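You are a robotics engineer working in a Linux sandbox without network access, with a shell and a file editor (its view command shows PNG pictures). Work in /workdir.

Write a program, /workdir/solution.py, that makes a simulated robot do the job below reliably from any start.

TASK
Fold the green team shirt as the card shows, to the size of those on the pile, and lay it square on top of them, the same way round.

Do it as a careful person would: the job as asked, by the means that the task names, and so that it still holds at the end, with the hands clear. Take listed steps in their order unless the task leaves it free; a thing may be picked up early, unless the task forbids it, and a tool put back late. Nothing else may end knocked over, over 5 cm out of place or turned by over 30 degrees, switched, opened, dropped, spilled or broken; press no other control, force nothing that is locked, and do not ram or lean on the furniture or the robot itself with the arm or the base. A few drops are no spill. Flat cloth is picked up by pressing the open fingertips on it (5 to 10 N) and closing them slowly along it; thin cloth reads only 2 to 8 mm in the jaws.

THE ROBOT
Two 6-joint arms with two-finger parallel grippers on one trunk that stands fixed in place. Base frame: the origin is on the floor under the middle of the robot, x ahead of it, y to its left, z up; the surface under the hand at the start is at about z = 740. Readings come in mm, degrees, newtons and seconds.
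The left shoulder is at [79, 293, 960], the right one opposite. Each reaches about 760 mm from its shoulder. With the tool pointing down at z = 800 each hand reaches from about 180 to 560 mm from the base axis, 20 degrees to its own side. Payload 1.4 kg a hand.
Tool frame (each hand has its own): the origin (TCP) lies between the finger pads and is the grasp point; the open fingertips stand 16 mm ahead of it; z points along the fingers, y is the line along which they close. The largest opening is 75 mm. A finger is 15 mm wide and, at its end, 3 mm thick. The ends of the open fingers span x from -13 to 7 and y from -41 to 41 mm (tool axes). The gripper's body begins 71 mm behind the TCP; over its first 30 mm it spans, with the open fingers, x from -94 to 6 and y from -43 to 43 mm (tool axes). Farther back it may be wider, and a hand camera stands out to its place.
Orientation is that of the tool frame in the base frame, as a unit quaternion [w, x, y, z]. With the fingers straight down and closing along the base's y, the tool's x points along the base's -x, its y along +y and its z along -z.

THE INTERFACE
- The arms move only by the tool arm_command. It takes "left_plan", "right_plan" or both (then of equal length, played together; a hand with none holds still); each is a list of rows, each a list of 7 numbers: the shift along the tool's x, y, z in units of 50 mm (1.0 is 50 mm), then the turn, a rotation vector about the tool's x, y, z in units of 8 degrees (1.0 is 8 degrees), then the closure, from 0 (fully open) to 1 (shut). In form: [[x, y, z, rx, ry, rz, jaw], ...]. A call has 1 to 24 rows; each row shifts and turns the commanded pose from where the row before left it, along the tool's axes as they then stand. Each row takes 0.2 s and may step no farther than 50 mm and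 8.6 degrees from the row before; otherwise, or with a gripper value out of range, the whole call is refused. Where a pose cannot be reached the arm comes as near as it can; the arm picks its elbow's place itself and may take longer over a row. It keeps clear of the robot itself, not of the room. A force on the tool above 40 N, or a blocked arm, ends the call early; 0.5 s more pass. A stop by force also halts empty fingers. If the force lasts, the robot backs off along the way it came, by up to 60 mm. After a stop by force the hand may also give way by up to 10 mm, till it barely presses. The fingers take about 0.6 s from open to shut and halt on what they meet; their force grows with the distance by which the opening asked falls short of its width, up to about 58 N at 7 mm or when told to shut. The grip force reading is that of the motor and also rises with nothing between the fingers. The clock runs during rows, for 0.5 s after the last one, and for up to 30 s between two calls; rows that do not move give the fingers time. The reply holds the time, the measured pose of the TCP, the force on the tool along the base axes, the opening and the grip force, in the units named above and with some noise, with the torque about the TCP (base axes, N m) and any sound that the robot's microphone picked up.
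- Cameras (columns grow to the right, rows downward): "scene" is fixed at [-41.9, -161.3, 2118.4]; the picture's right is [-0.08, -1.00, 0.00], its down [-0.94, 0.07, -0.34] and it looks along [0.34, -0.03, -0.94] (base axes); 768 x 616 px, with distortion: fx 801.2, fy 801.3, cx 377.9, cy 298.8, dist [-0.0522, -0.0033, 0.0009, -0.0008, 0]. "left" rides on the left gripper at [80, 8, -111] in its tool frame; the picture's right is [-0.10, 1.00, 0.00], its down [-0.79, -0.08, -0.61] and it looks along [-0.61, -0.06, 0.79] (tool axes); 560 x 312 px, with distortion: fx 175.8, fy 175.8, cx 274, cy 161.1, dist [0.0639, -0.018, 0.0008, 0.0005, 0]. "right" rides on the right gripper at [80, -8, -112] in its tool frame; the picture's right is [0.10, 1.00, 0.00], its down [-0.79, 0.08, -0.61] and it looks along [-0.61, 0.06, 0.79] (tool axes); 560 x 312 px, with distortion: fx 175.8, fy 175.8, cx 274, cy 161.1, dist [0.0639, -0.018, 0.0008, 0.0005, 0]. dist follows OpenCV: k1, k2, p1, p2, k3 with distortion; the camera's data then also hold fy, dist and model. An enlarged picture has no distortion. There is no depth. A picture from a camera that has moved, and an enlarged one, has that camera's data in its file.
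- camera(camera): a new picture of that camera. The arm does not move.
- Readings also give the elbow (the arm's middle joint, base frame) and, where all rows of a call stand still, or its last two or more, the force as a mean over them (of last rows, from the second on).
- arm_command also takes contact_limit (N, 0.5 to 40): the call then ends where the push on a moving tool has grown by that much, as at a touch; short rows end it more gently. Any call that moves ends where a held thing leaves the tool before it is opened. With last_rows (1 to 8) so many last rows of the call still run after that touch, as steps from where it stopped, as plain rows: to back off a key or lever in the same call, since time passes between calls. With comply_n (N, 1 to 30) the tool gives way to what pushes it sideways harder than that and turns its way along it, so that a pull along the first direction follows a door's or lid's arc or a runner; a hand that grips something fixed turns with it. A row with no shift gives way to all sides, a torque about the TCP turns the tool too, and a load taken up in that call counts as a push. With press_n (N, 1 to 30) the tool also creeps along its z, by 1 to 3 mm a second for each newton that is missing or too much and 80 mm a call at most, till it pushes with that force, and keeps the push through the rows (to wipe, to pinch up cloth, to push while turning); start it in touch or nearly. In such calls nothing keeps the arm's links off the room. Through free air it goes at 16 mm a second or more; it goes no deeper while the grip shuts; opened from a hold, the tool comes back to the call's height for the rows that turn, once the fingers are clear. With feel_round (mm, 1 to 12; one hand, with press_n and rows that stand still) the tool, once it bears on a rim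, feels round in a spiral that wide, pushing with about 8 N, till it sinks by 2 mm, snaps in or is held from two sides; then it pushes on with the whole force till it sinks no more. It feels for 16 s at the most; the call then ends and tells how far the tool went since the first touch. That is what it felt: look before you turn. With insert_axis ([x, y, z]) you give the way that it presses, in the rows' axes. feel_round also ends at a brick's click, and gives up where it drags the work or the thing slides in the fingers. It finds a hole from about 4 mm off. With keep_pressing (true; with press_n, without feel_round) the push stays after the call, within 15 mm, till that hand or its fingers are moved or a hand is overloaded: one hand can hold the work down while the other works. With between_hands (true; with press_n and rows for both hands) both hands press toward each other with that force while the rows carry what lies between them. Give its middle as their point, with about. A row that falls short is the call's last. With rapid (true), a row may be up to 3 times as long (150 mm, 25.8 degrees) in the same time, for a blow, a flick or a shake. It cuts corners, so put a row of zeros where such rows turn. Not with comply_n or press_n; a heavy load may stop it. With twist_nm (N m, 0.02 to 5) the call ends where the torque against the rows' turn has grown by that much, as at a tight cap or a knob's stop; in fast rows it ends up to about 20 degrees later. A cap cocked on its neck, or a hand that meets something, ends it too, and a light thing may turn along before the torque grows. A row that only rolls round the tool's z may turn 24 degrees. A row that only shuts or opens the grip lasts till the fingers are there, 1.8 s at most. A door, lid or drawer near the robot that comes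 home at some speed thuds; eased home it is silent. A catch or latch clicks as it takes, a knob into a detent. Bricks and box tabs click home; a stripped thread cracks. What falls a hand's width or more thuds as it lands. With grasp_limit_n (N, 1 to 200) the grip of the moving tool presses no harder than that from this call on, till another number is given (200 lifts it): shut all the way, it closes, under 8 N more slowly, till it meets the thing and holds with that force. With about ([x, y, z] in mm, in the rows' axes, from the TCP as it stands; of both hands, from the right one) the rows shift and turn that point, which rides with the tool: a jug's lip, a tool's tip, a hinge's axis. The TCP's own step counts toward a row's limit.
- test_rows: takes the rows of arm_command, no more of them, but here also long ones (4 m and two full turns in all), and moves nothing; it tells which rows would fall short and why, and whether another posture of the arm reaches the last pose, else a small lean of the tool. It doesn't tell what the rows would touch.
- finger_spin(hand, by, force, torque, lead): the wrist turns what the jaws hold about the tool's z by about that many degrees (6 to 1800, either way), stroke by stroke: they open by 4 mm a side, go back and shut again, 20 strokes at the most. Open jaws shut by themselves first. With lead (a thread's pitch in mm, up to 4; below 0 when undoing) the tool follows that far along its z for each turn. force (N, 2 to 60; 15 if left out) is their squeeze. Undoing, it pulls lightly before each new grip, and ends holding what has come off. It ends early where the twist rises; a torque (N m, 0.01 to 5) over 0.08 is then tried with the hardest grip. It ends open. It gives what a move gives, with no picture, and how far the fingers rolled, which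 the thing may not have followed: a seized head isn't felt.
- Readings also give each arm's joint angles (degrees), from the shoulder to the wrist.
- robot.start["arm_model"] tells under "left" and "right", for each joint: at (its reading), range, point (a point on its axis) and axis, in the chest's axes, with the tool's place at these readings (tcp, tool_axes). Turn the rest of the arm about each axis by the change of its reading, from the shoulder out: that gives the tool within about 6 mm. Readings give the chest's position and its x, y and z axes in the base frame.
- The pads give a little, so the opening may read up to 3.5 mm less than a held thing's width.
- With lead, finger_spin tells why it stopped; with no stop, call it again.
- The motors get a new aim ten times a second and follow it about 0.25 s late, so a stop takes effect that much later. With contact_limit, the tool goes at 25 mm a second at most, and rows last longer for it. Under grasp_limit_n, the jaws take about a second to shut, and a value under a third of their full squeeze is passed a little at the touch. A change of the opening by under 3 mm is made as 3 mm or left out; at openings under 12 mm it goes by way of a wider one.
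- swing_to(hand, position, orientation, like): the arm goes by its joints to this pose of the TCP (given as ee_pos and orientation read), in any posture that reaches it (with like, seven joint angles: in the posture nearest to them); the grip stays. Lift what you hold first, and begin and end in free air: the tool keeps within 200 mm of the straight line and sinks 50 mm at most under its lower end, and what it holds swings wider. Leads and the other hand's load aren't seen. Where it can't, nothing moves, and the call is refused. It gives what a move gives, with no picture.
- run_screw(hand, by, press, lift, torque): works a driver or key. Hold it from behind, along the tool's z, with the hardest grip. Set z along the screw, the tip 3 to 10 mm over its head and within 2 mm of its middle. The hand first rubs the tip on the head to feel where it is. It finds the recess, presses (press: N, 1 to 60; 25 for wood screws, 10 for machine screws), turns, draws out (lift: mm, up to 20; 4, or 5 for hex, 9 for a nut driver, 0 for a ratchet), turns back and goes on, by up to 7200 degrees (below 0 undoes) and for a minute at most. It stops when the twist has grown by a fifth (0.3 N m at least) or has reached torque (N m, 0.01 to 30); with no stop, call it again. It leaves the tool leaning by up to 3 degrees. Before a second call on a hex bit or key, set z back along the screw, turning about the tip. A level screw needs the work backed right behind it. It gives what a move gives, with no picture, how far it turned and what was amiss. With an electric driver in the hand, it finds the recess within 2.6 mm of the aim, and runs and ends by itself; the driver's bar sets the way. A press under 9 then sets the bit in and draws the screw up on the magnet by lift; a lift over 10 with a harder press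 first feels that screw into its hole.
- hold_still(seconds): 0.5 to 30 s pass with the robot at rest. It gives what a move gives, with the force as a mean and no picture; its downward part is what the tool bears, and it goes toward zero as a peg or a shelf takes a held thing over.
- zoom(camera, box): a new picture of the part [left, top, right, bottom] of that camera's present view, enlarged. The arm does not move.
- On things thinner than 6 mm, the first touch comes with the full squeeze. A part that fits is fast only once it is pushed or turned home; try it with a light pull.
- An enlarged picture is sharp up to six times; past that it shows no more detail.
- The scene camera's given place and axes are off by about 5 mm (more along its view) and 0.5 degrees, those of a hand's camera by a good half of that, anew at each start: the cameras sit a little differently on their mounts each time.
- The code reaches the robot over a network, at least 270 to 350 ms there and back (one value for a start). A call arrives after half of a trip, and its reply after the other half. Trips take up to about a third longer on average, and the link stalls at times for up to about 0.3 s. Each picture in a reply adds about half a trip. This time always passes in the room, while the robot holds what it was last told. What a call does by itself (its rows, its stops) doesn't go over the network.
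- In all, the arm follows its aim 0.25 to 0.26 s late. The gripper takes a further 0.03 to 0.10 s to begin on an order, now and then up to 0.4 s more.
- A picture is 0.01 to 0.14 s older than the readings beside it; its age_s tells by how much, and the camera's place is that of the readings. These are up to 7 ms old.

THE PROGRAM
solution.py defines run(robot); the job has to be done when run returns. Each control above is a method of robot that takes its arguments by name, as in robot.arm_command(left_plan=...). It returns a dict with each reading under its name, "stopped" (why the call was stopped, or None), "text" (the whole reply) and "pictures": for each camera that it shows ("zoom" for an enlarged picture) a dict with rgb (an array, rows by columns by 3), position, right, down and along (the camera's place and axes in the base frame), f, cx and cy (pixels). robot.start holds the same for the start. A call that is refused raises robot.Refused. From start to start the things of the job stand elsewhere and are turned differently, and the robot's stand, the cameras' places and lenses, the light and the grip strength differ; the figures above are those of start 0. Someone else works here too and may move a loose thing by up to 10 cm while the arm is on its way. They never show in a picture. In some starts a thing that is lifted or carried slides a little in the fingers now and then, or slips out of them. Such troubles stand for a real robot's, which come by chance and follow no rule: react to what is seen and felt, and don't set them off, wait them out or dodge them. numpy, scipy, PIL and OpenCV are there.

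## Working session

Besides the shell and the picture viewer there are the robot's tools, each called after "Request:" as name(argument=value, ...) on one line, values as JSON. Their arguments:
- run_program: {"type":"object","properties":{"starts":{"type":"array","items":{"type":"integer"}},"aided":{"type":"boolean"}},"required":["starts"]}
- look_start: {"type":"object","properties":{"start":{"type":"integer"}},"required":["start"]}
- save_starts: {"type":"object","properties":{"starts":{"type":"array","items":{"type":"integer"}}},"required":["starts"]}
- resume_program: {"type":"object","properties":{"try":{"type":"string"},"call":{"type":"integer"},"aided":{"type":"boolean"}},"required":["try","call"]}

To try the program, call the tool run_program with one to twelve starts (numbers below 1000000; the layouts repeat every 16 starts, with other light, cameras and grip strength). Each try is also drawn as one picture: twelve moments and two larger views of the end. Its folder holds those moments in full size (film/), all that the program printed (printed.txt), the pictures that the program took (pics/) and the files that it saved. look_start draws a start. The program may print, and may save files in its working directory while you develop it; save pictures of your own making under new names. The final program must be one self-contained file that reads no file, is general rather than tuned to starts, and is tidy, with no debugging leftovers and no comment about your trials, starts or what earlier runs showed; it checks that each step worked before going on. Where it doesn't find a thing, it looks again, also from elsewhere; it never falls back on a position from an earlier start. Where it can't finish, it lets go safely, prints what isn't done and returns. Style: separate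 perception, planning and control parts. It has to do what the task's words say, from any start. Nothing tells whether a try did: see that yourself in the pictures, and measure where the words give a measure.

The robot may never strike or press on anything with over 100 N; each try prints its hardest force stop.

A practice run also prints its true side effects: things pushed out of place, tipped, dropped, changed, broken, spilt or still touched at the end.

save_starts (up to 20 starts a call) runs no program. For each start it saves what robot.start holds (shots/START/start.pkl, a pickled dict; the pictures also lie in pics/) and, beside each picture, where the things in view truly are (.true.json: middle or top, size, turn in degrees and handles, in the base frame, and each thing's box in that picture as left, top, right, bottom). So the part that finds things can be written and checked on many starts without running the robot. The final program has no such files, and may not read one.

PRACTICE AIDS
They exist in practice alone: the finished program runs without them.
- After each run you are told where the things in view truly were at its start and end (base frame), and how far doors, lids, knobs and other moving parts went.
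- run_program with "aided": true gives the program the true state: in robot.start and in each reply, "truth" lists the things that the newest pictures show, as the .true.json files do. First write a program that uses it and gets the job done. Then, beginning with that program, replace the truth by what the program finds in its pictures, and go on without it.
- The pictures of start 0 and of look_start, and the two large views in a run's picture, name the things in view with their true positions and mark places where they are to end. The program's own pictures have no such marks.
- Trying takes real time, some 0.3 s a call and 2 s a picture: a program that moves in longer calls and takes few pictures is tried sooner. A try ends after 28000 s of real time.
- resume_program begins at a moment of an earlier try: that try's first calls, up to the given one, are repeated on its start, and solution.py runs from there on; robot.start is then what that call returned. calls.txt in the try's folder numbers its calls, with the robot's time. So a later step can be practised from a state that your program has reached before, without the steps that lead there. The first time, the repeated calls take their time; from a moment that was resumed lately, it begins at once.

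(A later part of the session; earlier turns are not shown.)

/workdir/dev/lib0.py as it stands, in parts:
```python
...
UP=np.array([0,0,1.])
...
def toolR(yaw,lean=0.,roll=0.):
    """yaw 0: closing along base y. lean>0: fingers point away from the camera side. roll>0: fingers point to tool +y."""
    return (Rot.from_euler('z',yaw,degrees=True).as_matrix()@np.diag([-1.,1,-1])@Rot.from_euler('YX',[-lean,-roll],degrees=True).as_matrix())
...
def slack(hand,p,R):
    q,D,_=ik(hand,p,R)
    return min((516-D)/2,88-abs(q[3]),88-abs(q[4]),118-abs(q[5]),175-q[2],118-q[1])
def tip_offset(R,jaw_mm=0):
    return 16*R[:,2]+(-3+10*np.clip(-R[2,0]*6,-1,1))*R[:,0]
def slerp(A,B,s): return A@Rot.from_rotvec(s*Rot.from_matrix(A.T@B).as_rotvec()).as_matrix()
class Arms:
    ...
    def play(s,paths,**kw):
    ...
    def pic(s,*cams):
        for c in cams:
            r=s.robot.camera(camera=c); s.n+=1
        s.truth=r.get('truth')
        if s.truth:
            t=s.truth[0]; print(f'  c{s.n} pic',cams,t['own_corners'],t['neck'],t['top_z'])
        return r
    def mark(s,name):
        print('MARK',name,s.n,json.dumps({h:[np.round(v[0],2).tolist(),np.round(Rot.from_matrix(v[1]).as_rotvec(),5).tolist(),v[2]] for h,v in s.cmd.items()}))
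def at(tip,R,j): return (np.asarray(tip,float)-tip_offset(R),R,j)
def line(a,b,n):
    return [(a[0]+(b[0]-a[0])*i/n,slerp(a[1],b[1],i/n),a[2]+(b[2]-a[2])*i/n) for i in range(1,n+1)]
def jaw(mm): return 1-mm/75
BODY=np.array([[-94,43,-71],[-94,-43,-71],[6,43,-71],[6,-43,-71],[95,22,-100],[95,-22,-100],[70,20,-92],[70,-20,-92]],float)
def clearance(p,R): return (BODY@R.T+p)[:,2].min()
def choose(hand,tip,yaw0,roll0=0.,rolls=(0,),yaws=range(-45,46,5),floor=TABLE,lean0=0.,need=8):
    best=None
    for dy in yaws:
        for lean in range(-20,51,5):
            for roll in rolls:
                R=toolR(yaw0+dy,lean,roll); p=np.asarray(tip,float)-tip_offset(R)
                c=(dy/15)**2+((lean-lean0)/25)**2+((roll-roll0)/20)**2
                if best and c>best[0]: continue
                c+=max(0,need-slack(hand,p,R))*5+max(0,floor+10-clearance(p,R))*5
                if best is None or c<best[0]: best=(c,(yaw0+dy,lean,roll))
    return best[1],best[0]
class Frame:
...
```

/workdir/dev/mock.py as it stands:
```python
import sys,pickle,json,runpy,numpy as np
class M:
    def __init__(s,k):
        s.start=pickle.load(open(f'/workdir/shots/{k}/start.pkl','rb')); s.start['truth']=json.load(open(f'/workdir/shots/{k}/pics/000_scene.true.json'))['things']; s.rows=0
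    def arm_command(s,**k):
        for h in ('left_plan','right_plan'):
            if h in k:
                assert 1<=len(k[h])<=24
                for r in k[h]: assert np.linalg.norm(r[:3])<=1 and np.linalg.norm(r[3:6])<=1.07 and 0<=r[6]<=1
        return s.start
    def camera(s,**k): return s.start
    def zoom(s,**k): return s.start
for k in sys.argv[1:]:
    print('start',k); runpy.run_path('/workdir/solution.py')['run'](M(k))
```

```bash
cd /workdir/runs; for s in 3 15 2; do echo == $s; grep -v pic 003_start$s/printed.txt | head -14 | cut -c1-230; done; ls 003_start3/pics | grep png; cat > /workdir/dev/mont.py <<'EOF'
import sys,glob
from PIL import Image,ImageDraw
def mont(files,out='/tmp/a.png',cols=3,W=600):
    ims=[]
    for f in files:
        im=Image.open(f).convert('RGB'); im=im.resize((W,int(im.height*W/im.width)),Image.LANCZOS); ImageDraw.Draw(im).text((4,4),'/'.join(f.split('/')[-3::2]),fill=(255,255,0)); ims.append(im)
    rows=[ims[i:i+cols] for i in range(0,len(ims),cols)]
    M=Image.new('RGB',(W*cols,sum(max(i.height for i in r) for r in rows))); y=0
    for r in rows:
        for k,i in enumerate(r): M.paste(i,(k*W,y))
        y+=max(i.height for i in r)
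    M.save(out)
if __name__=='__main__':
    mont(sys.argv[3:],cols=int(sys.argv[1]),W=int(sys.argv[2]))
EOF
python3 /workdir/dev/mont.py 4 450 $(ls 003_start3/pics/*scene.png | tail -8) $(ls 003_start3/pics/*left.png | tail -11)
```

```text
== 3
  c1 t=3.7 rt=4 left cmd=[565. 331. 777.] err=[-1.7 -1.2  1.4] rot=[-0.2  0.3 -0.1] F=[-4.9, -0.3, 1.7] op=45.0 g=0.0
  c3 t=8.2 rt=38 left cmd=[573. 310. 747.] err=[3.7 2.7 7.6] rot=[-0.3 -0.6 -0.1] F=[-3.7, 0.0, 2.1] op=2.9 g=9.6
  c6 t=12.5 rt=74 left cmd=[577. 181. 868.] err=[ 0.4  0.8 -0.2] rot=[-0.2  0.3 -0.1] F=[-9.7, 3.9, -1.4] op=2.5 g=9.2
  c9 t=16.6 rt=103 left cmd=[581.  53. 769.] err=[-1.   2.1  1.8] rot=[-0.2  0.2  0.2] F=[-2.6, 1.8, 0.5] op=2.5 g=9.3
  c12 t=25.7 rt=155 left cmd=[541.  53. 919.] err=[ -1.3   3.  -11.1] rot=[ 0.2  1.2 -0.1] F=[0.5, 0.1, -1.7] op=39.6 g=0.0
  c15 t=30.4 rt=162 left cmd=[250. 237. 776.] err=[0.4 1.3 2.1] rot=[0.2 0.  0.2] F=[-3.5, -0.1, 3.2] op=45.7 g=0.1
   STOP None ["left hand out of reach, approached as far as the arm can: row 4 (row 4: the arm would meet the robot's body; short by 8.0 mm and 0.0 degrees)"]
  c17 t=32.7 rt=169 left cmd=[251. 214. 746.] err=[-0.5 23.6 10.7] rot=[0.3 0.  0.2] F=[-0.8, -0.4, 5.4] op=45.7 g=0.5
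  c20 t=36.8 rt=202 left cmd=[254. 162. 806.] err=[-2.5 23.2  8.2] rot=[-0.6 -0.1  0.2] F=[0.6, 0.7, -1.0] op=0.7 g=51.8
  c23 t=40.7 rt=228 left cmd=[257. 109. 767.] err=[-3.1 24.7  9.8] rot=[-0.4  0.1 -0.1] F=[0.4, 0.2, 0.9] op=0.7 g=52.4
   STOP None ['left hand out of reach, approached as far as the arm can: row 6 (row 6: the arm would meet the other arm; short by 5.0 mm and 0.0 degrees)']
  c26 t=44.5 rt=247 left cmd=[217. 109. 917.] err=[  38.8   12.1 -129.2] rot=[ 0.1 -0.1  0.2] F=[-0.4, 3.0, -1.8] op=39.6 g=0.0
  c29 t=48.1 rt=253 left cmd=[ 330.  230. 1000.] err=[  36.7   10.1 -131.4] rot=[0.5 0.4 0.6] F=[0.1, -0.5, -1.2] op=74.9 g=0.0
  c29 t=48.1 rt=253 right cmd=[ 330. -200. 1000.] err=[ 0.   0.1 -1.2] rot=[-0.1  0.5 -0.2] F=[-0.3, 0.9, 0.2] op=74.9 g=0.1
== 15
   STOP None ['right hand out of reach, approached as far as the arm can: row 9 (row 9: the arm would meet the other arm; short by 18.0 mm and 1.0 degrees)']
  c1 t=2.9 rt=3 left cmd=[544. 282. 776.] err=[-22.  -18.4 112.1] rot=[-0.1 -0.2 -0.2] F=[-12.5, 0.8, -1.2] op=48.1 g=0.0
  c1 t=2.9 rt=3 right cmd=[225. 203. 777.] err=[ 21.  -59.5 110.5] rot=[0.6 2.9 0.2] F=[-3.4, -8.6, -1.4] op=48.1 g=0.0
  c4 t=7.9 rt=10 left cmd=[545. 260. 746.] err=[-22.9 -15.5 113. ] rot=[-0.3  0.3 -0.1] F=[-3.3, 0.2, -0.2] op=0.0 g=41.0
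  c4 t=7.9 rt=10 right cmd=[226. 181. 747.] err=[ 17.5 -58.8 108.7] rot=[-0.4  3.  -0.4] F=[0.4, 3.4, 0.8] op=0.0 g=42.1
   STOP None ['left hand out of reach, approached as far as the arm can: row 8 (row 8: the arm would meet the other arm; short by 17.0 mm and 1.0 degrees)']
  c8 t=12.0 rt=18 left cmd=[547. 132. 868.] err=[10.7 50.4 94.5] rot=[-4.  -2.2  0.2] F=[-8.9, 2.1, -5.2] op=0.0 g=41.0
  c8 t=12.0 rt=18 right cmd=[229. 128. 807.] err=[ 20.7 -35.1 105.3] rot=[-3.3 -0.4 -0.7] F=[3.8, 9.0, 1.5] op=0.0 g=41.6
  c12 t=16.4 rt=25 left cmd=[544.   5. 769.] err=[-29.4  53.   96.5] rot=[-2.   5.3  0.2] F=[0.4, -0.4, 0.3] op=0.0 g=41.7
  c12 t=16.4 rt=25 right cmd=[223.  75. 767.] err=[ 19.6 -37.2 109.6] rot=[-3.  -0.4 -0.5] F=[3.6, 4.4, -0.2] op=0.0 g=41.6
   STOP None ['left hand out of reach, approached as far as the arm can: row 11 (row 11: joint 4 at its end (1 is at the shoulder); short by 12.0 mm and 0.0 degrees)']
  c16 t=21.3 rt=34 left cmd=[504.   5. 919.] err=[ 2.7 40.8 92.3] rot=[-5.5  0.   0.1] F=[-4.8, 4.4, -5.3] op=39.9 g=0.0
  c16 t=21.3 rt=34 right cmd=[183.  75. 917.] err=[ 20.5 -32.  109.4] rot=[-2.6 -0.2 -0.2] F=[-2.3, -3.0, -3.9] op=39.9 g=0.1
   STOP None ['right hand out of reach, approached as far as the arm can: row 4 (row 4: joint 4 at its end (1 is at the shoulder); short by 11.0 mm and 1.0 degrees)']
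== 2
   STOP None ['left hand out of reach, approached as far as the arm can: row 10 (row 10: the arm would meet the other arm; short by 28.0 mm and 0.0 degrees)', 'right hand out of reach, approached as far as the arm can: row 10 (row
  c1 t=3.0 rt=4 right cmd=[ 505. -293.  776.] err=[ -8.7   3.  107. ] rot=[ 0.1 -0.2  1.7] F=[-12.5, 0.1, -2.3] op=35.0 g=0.1
  c1 t=3.0 rt=4 left cmd=[ 205. -190.  776.] err=[  8.7  24.  111.9] rot=[-0.4  0.6 -0.1] F=[-3.3, 6.4, -0.7] op=35.0 g=0.1
  c4 t=8.0 rt=10 right cmd=[ 513. -277.  749.] err=[ -8.3   1.7 105.8] rot=[ 0.3 -0.4  1.2] F=[-2.6, -0.7, 0.0] op=0.0 g=42.7
  c4 t=8.0 rt=10 left cmd=[ 205. -173.  749.] err=[  6.5  26.8 102.9] rot=[0.4 0.6 0.2] F=[1.0, -3.8, 1.0] op=0.0 g=42.6
   STOP None ['right hand out of reach, approached as far as the arm can: row 9 (row 9: joint 4 at its end (1 is at the shoulder); short by 20.0 mm and 2.0 degrees)']
  c8 t=12.4 rt=18 right cmd=[ 531. -152.  868.] err=[-14.7 -54.6  91.2] rot=[ 3.9  3.  -4.8] F=[8.6, 0.7, 2.0] op=0.0 g=42.9
  c8 t=12.4 rt=18 left cmd=[ 208. -119.  805.] err=[  5.5  11.  101.9] rot=[ 3.4 -0.2  1.4] F=[1.4, -4.1, 0.9] op=0.0 g=42.7
   STOP None ['right hand out of reach, approached as far as the arm can: row 3 (row 3: joint 4 at its end (1 is at the shoulder); short by 21.0 mm and 2.0 degrees)']
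  c12 t=15.6 rt=25 right cmd=[538. -23. 769.] err=[ -17.4 -147.3  185. ] rot=[ 12.2  13.  -20.5] F=[-8.7, -2.6, -2.1] op=0.0 g=42.7
  c12 t=15.6 rt=25 left cmd=[212. -65. 766.] err=[  2.8 -19.5 136.7] rot=[13.8 -3.2  5. ] F=[0.5, -3.0, 0.4] op=0.0 g=42.4
   STOP None ['right hand out of reach, approached as far as the arm can: row 5 (row 5: joint 4 at its end (1 is at the shoulder); short by 10.0 mm and 0.0 degrees)']
  c16 t=19.7 rt=32 right cmd=[498. -23. 919.] err=[  23.9 -145.2   40.6] rot=[ 12.2  12.  -20.1] F=[-4.5, -2.0, -1.0] op=40.0 g=0.1
  c16 t=19.7 rt=32 left cmd=[172. -65. 916.] err=[ 42.5 -13.4  -4.5] rot=[13.7 -3.   4.9] F=[1.4, -1.7, -1.0] op=40.0 g=0.1
000_left.png
000_right.png
000_scene.png
002_left.png
005_scene.png
006_left.png
008_scene.png
009_left.png
011_scene.png
012_left.png
015_scene.png
016_left.png
018_left.png
021_scene.png
022_left.png
024_scene.png
025_left.png
027_scene.png
028_left.png
030_scene.png
031_left.png
033_scene.png
034_left.png
035_right.png
```

View /tmp/a.png

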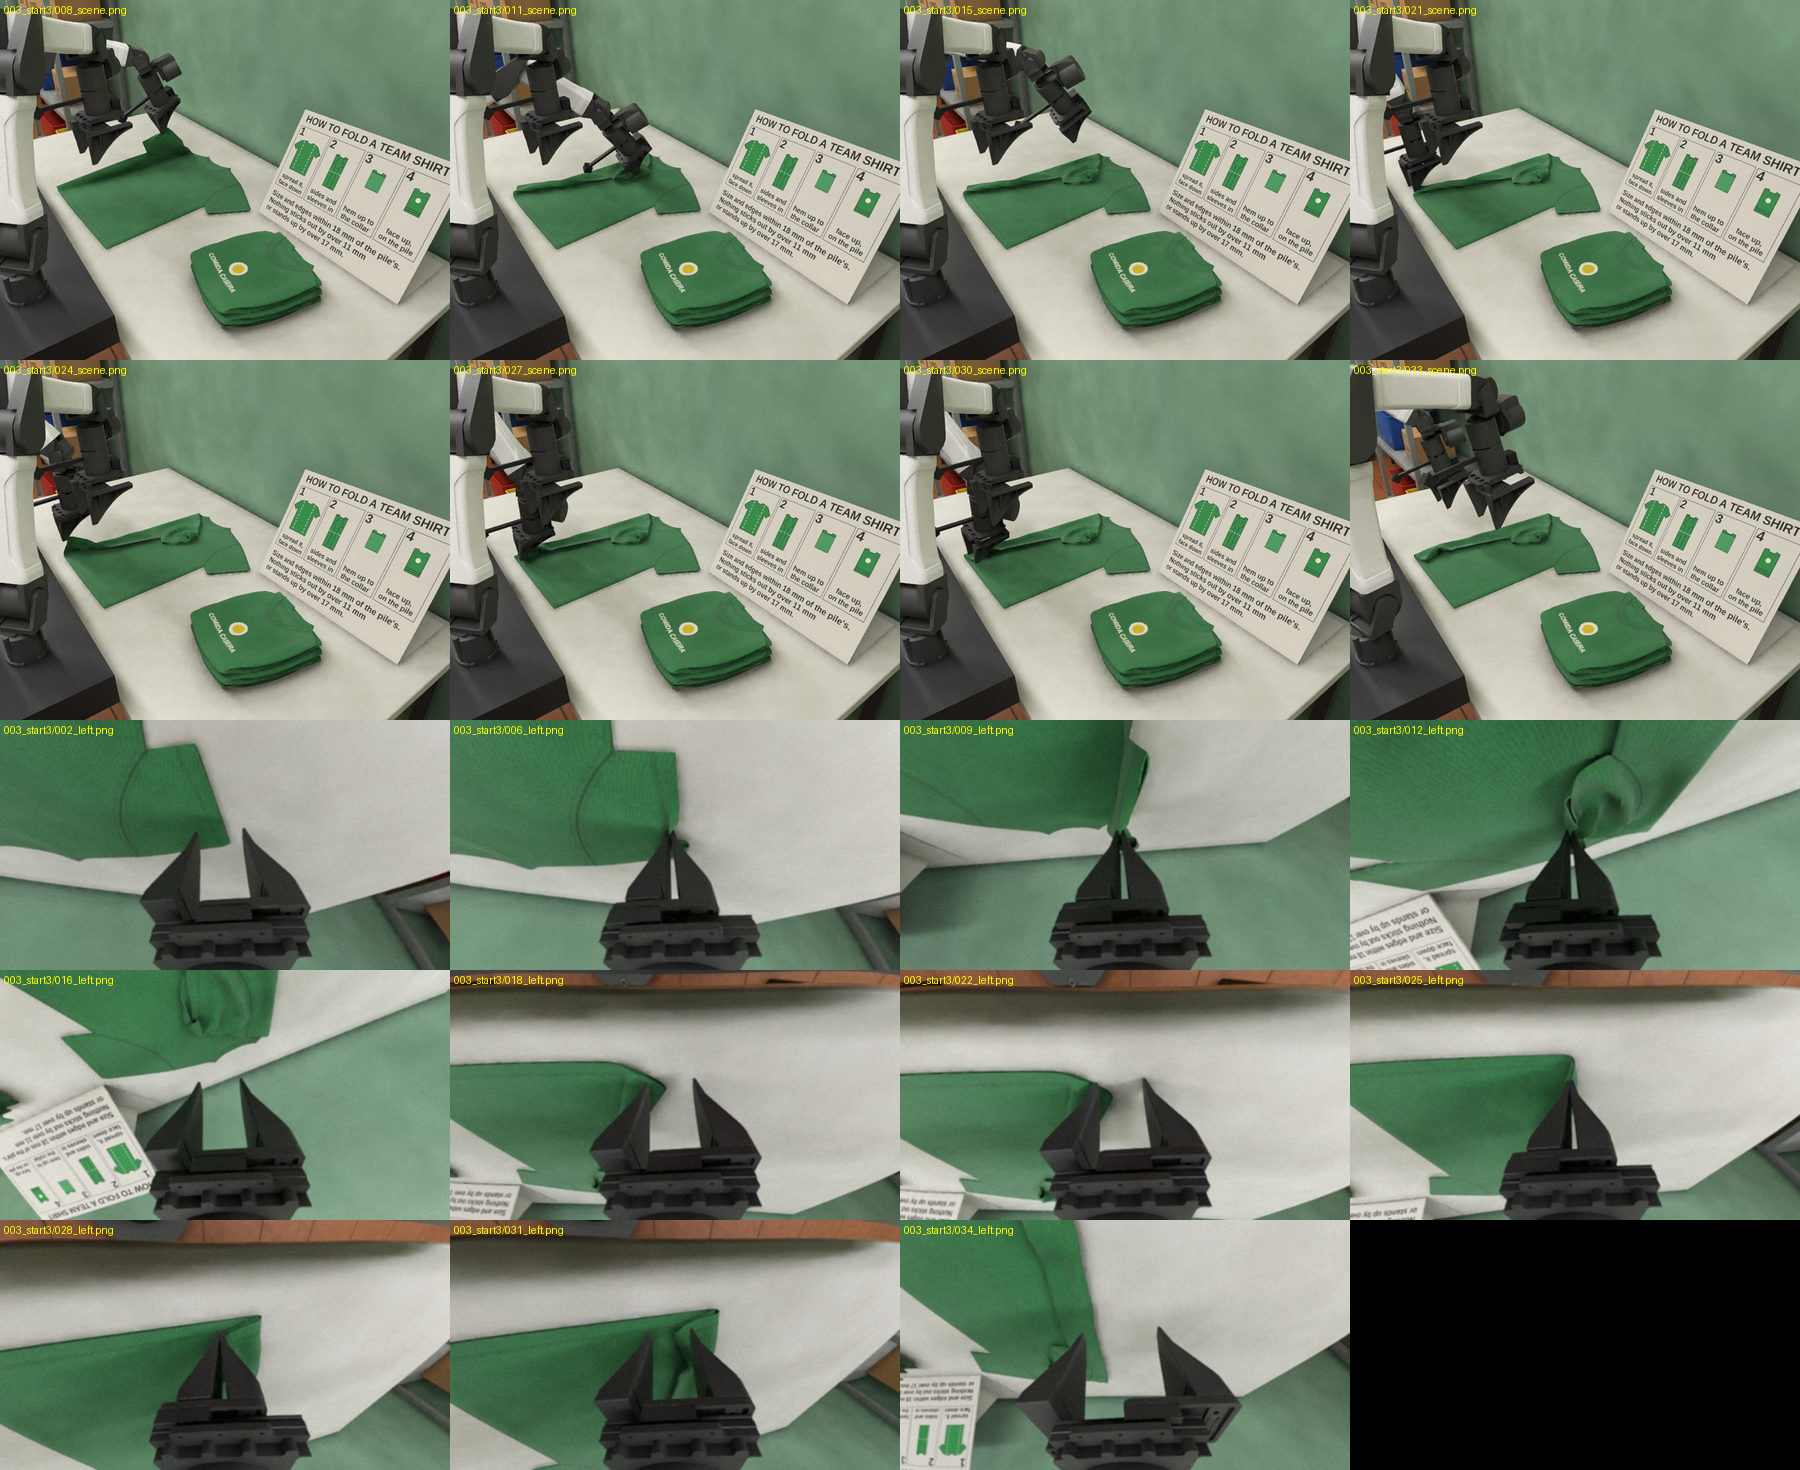

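```bash
cd /workdir/runs/003_start3/pics; python3 -c "
from PIL import Image
M=Image.new('RGB',(1800,1100))
M.paste(Image.open('015_scene.png').crop((90,220,450,440)).resize((900,550),Image.LANCZOS),(0,0))
M.paste(Image.open('033_scene.png').crop((90,220,450,440)).resize((900,550),Image.LANCZOS),(900,0))
M.paste(Image.open('012_left.png').crop((200,20,400,170)).resize((733,550),Image.LANCZOS),(0,550))
M.paste(Image.open('016_left.png').crop((170,0,370,150)).resize((733,550),Image.LANCZOS),(900,550))
M.save('/tmp/a.png')"; cat ../calls.txt | head -16
```

```text
1 3.7 s arm_command
2 4.0 s camera
3 8.2 s arm_command
4 8.6 s camera
5 9.1 s camera
6 12.5 s arm_command
7 12.9 s camera
8 13.5 s camera
9 16.6 s arm_command
10 16.9 s camera
11 17.4 s camera
12 25.7 s arm_command
13 26.0 s camera
14 26.5 s camera
15 30.4 s arm_command
16 30.9 s camera
```

View /tmp/a.png

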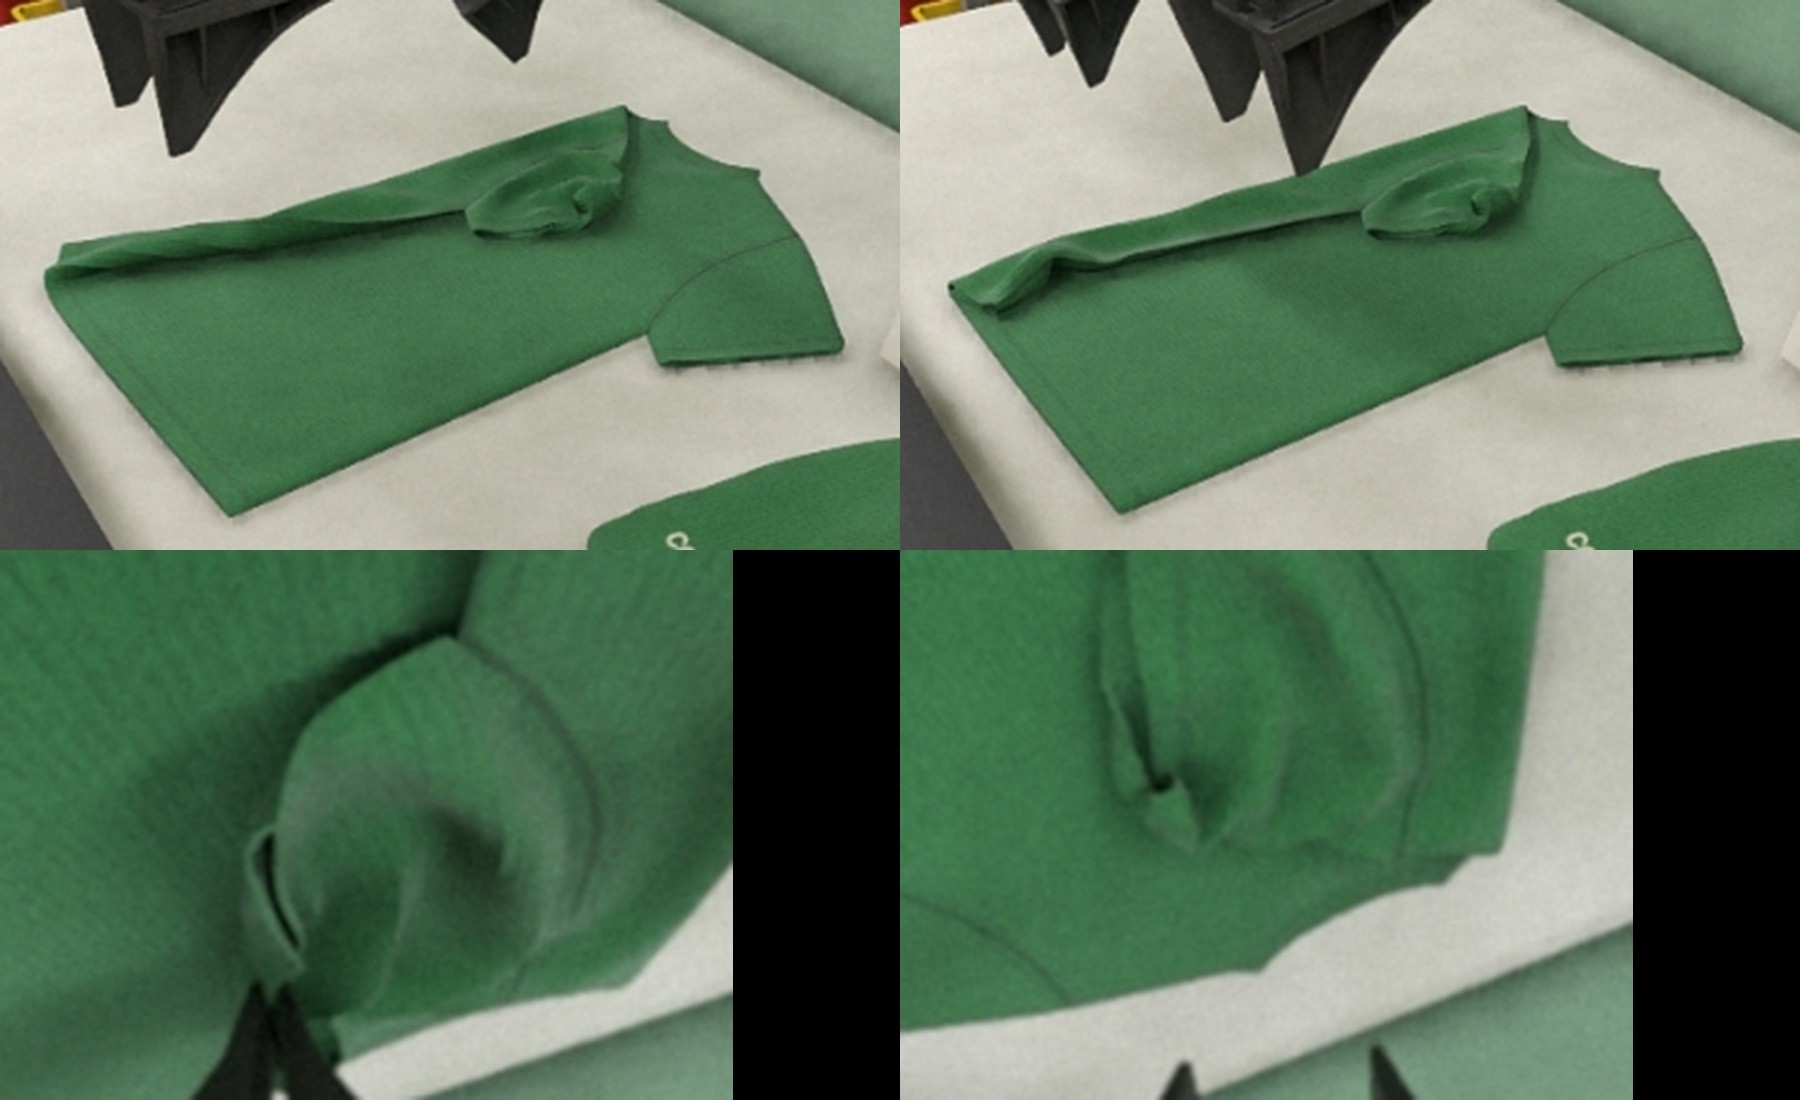

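```bash
cd /workdir/dev && cat >> lib0.py <<'EOF'
import os,re
def variant():
    m=re.search(r'start(\d+)',os.getcwd()); return int(m.group(1)) if m else int(os.environ.get('START',0))
def rows_from(p,R,poses):
    out=[]
    for pb,Rb in poses:
        out.append([float(x) for x in (*(R.T@(pb-p)/50),*(np.degrees(Rot.from_matrix(R.T@Rb).as_rotvec())/8),0.5)]); p,R=pb,Rb
    return out
def goto(A,targets,n=None):
    P={}
    for h,t in targets.items():
        P[h]=line(A.cmd[h],t,n or 8)
    A.play(P)
def choose2(h,tip,yaw0,**k):
    o,c=choose(h,tip,yaw0,**k); return toolR(*o)
EOF
python3 - <<'EOF'
s=open('/workdir/dev/lib0.py').read()
s=s.replace("for lean in range(-20,51,5):","for lean in range(-35,51,5):")
s=s.replace("max(0,floor+10-clearance(p,R))*5","max(0,floor+10-clearance(p,R))*5+max(0,178-(BODY@R.T+p)[:,0].min())*5")
open('/workdir/dev/lib0.py','w').write(s)
EOF
cat > e2.py <<'EOF'
def fold1(A,F,h,side,u,v,u1,v1,dy=0,op=45,press=10,hk=0.7,z1=10,roll0=0,roll1=25,rel='sweep',slide=0,tag=''):
    o0,c0=choose(h,F.P(u,side*(v+op/2),0),F.yaw+side*dy,rolls=(side*roll0,),roll0=side*roll0)
    o1,c1=choose(h,F.P(u1,side*(v1-30),z1),2*F.yaw-o0[0],roll0=side*roll1,rolls=range(-60,61,10))
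    R0,R1=toolR(*o0),toolR(*o1); print(tag,h,np.round(o0),round(c0,1),np.round(o1),round(c1,1))
    out=side*R0[:,1]
    def pin(z,o,dv=0):
        if roll0==0: return at(F.P(u,side*v,z)+out*o/2,R0,jaw(o))
        return at(F.P(u,side*(v+dv),z)-out*o/2,R0,jaw(o))
    hi=pin(80,op,slide); A.play({h:line(A.cmd[h],hi,8)+line(hi,pin(15,op,slide),3)})
    if roll0==0:
        A.play({h:line(pin(15,op),pin(-press,op),3)+[pin(-press,op)]*2+line(pin(-press,op),pin(-press,0),7)+[pin(-press,0)]*2})
    else:
        A.play({h:line(pin(15,op,slide),pin(-press,op,slide),3)+line(pin(-press,op,slide),pin(-press,op),8)+[pin(-press,op)]}); A.pic(h)
        A.play({h:line(pin(-press,op),pin(-press/2,0),5)+[pin(-press/2,0)]*2})
    A.pic(h)
    a=F.P(u,side*v,6); b=F.P(u1,side*v1,z1); d=np.linalg.norm(a-b)/2
    def arc(s):
        al=np.pi*s; return at(a+(b-a)*(1-np.cos(al))/2+UP*hk*d*np.sin(al),slerp(R0,R1,s),1.)
    N=int(8+d/12)
    A.play({h:[arc(i/N) for i in range(N+1)]}); A.pic(h)
    e=arc(1); fw=np.array([*(-side*F.b),0]); lead=-side*R1[:,1]
    if rel=='sweep':
        o=(e[0]+lead*15+UP*max(0,-lead[2]*30),R1,jaw(30)); w=(o[0]+fw*45,R1,o[2]); P=line(e,o,3)+[o]+line(o,w,5)
    elif rel=='slide':
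        o=(e[0],R1,jaw(13)); w=(o[0]+fw*45,R1,o[2]); P=[o,o]+line(o,w,5)
    elif rel=='lift':
        o=(e[0]+lead*15+UP*max(0,-lead[2]*30),R1,jaw(30)); w=(o[0]+fw*25+UP*25,R1,o[2]); P=line(e,o,3)+[o]+line(o,w,3)
    tip=w[0]+tip_offset(R1)+[-20,0,60]
    up=at(tip,choose2(h,tip,o1[0],lean0=o1[1]),w[2])
    A.play({h:P+line(w,up,3)})
def inspect(A,F,h,side):
    tip=F.P(250,side*60,170); goto(A,{h:at(tip,toolR(F.yaw,5),0.)},6); A.pic(h); A.robot.zoom(camera='scene',box=[0,100,500,500]); A.n+=1
def probe(robot,A,mode,rng,N):
    out=[]
    while len(out)<N:
        if mode=='body':
            h='left' if rng.random()<.5 else 'right'; sg=1 if h=='left' else -1
            R=toolR(rng.uniform(-180,180),rng.uniform(-40,45),rng.uniform(-45,45)*(rng.random()<.6))
            p=np.array([370,sg*rng.uniform(-60,560),rng.uniform(745,980)])
            seq={h:[(p-[10*i,0,0],R) for i in range(23)]}
        else:
            seq={}
            yc=rng.uniform(-200,200)
            for h,sg in (('left',1),('right',-1)):
                R=toolR(rng.uniform(-40,40) if rng.random()<.6 else rng.uniform(-120,120),rng.uniform(-30,45),rng.uniform(-40,40)*(rng.random()<.6))
                p=np.array([rng.uniform(240,680),yc+sg*rng.uniform(-80,80),rng.uniform(750,900)])
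                seq[h]=[(p+[0,sg*9*(22-i),0],R) for i in range(23)]
        if min(slack(h,*x) for h in seq for x in seq[h][:1]+seq[h][11:12]+seq[h][-1:])<3: continue
        try: r=robot.test_rows(**{h+'_plan':rows_from(A.cmd[h][0],A.cmd[h][1],seq[h]) for h in seq})
        except robot.Refused as e: print(e); out.append(None); continue
        out.append((seq,r['text']))
    pickle.dump((out,A.cmd),open('probe.pkl','wb'))
def run(robot):
    k=variant(); A=Arms(robot); F=Frame(robot.start['truth'][0])
    if k in (0,1):
        goto(A,{'left':(np.array([380,450,950.]),toolR(0,10),0.),'right':(np.array([380,-420,1000.]),toolR(0,20),0.)})
        return probe(robot,A,('body','arms')[k],np.random.default_rng(k),(350,500)[k])
    goto(A,{'right':(np.array([300,-520,1020.]),toolR(-30,10),0.)})
    V=k//16; h='left'
    def hem(**kw):
        g=kw.pop('g',22); fold1(A,F,h,1,22,180-g,22,216-(180-g)-kw.pop('over',0),tag='hem',**kw); inspect(A,F,h,1)
    def slv(u=335,**kw):
        g=kw.pop('g',22); v=218+(u-283)*61/95-g; fold1(A,F,h,1,u,v,u,216-v-kw.pop('over',0),tag='sleeve',**kw); inspect(A,F,h,1)
    if V==1: hem(); slv(dy=15,hk=0.55)
    if V==2: hem(op=28,g=13); slv(op=28,g=15,dy=15,hk=0.55)
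    if V==3: hem(op=28,g=13,hk=0.5,over=8,rel='slide'); slv(op=28,g=15,dy=25,hk=0.4,over=10,rel='slide')
    if V==4: hem(op=40,g=22,roll0=-45,slide=40,press=5,roll1=45,rel='lift'); slv(op=40,g=25,dy=20,roll0=-45,slide=45,press=5,hk=0.55)
    if V==5: hem(op=60,g=35,roll1=45,rel='lift'); slv(op=60,g=35,dy=25,hk=0.55,over=10,z1=15)
    if V==6: slv(op=28,g=15,dy=25,hk=0.4,over=10); hem(op=45,g=30)
    if V==7: fold1(A,F,h,1,230,165,230,51,op=30,hk=0.9); inspect(A,F,h,1)
    if V==8: hem(op=20,g=8,press=14); slv(op=20,g=9,press=14,dy=30,hk=0.55,over=5)
    if V==9: hem(op=25,g=15,roll0=-20,slide=25,press=6); slv(op=25,g=15,dy=30,roll0=-20,slide=25,press=6,hk=0.55,over=5)
    if V==10: slv(u=300,op=30,g=15,dy=20,hk=0.8,over=0)
    A.mark('end')
EOF
cat lib0.py e2.py > ../solution.py; for k in 19 67 115; do START=$k python3 mock.py 3 | grep -v '^  c'; done
```

```text
start 3
hem left [  3. -20.   0.] 0.6 [  8. -10.  30.] 0.3
sleeve left [18. 10.  0.] 0.2 [-22.  30.  20.] 1.9
MARK end 19 {"left": [[485.51, 129.65, 926.13], [-0.08676, 3.05313, 0.00379], 0.0], "right": [[300.0, -520.0, 1020.0], [0.76928, 2.87098, -0.0673], 0.0]}
start 3
hem left [-17.  -5. -45.] 1.8 [18.  5. 40.] 0.2
sleeve left [ 23.   0. -45.] 0.0 [-22.  30.  20.] 1.6
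MARK end 23 {"left": [[485.51, 129.65, 926.13], [-0.08676, 3.05313, 0.00379], 0.0], "right": [[300.0, -520.0, 1020.0], [0.76928, 2.87098, -0.0673], 0.0]}
start 3
 left [3. 0. 0.] 0.0 [ 3. 10. 20.] 0.2
MARK end 10 {"left": [[485.51, 129.65, 926.13], [-0.08676, 3.05313, 0.00379], 0.0], "right": [[300.0, -520.0, 1020.0], [0.76928, 2.87098, -0.0673], 0.0]}
```

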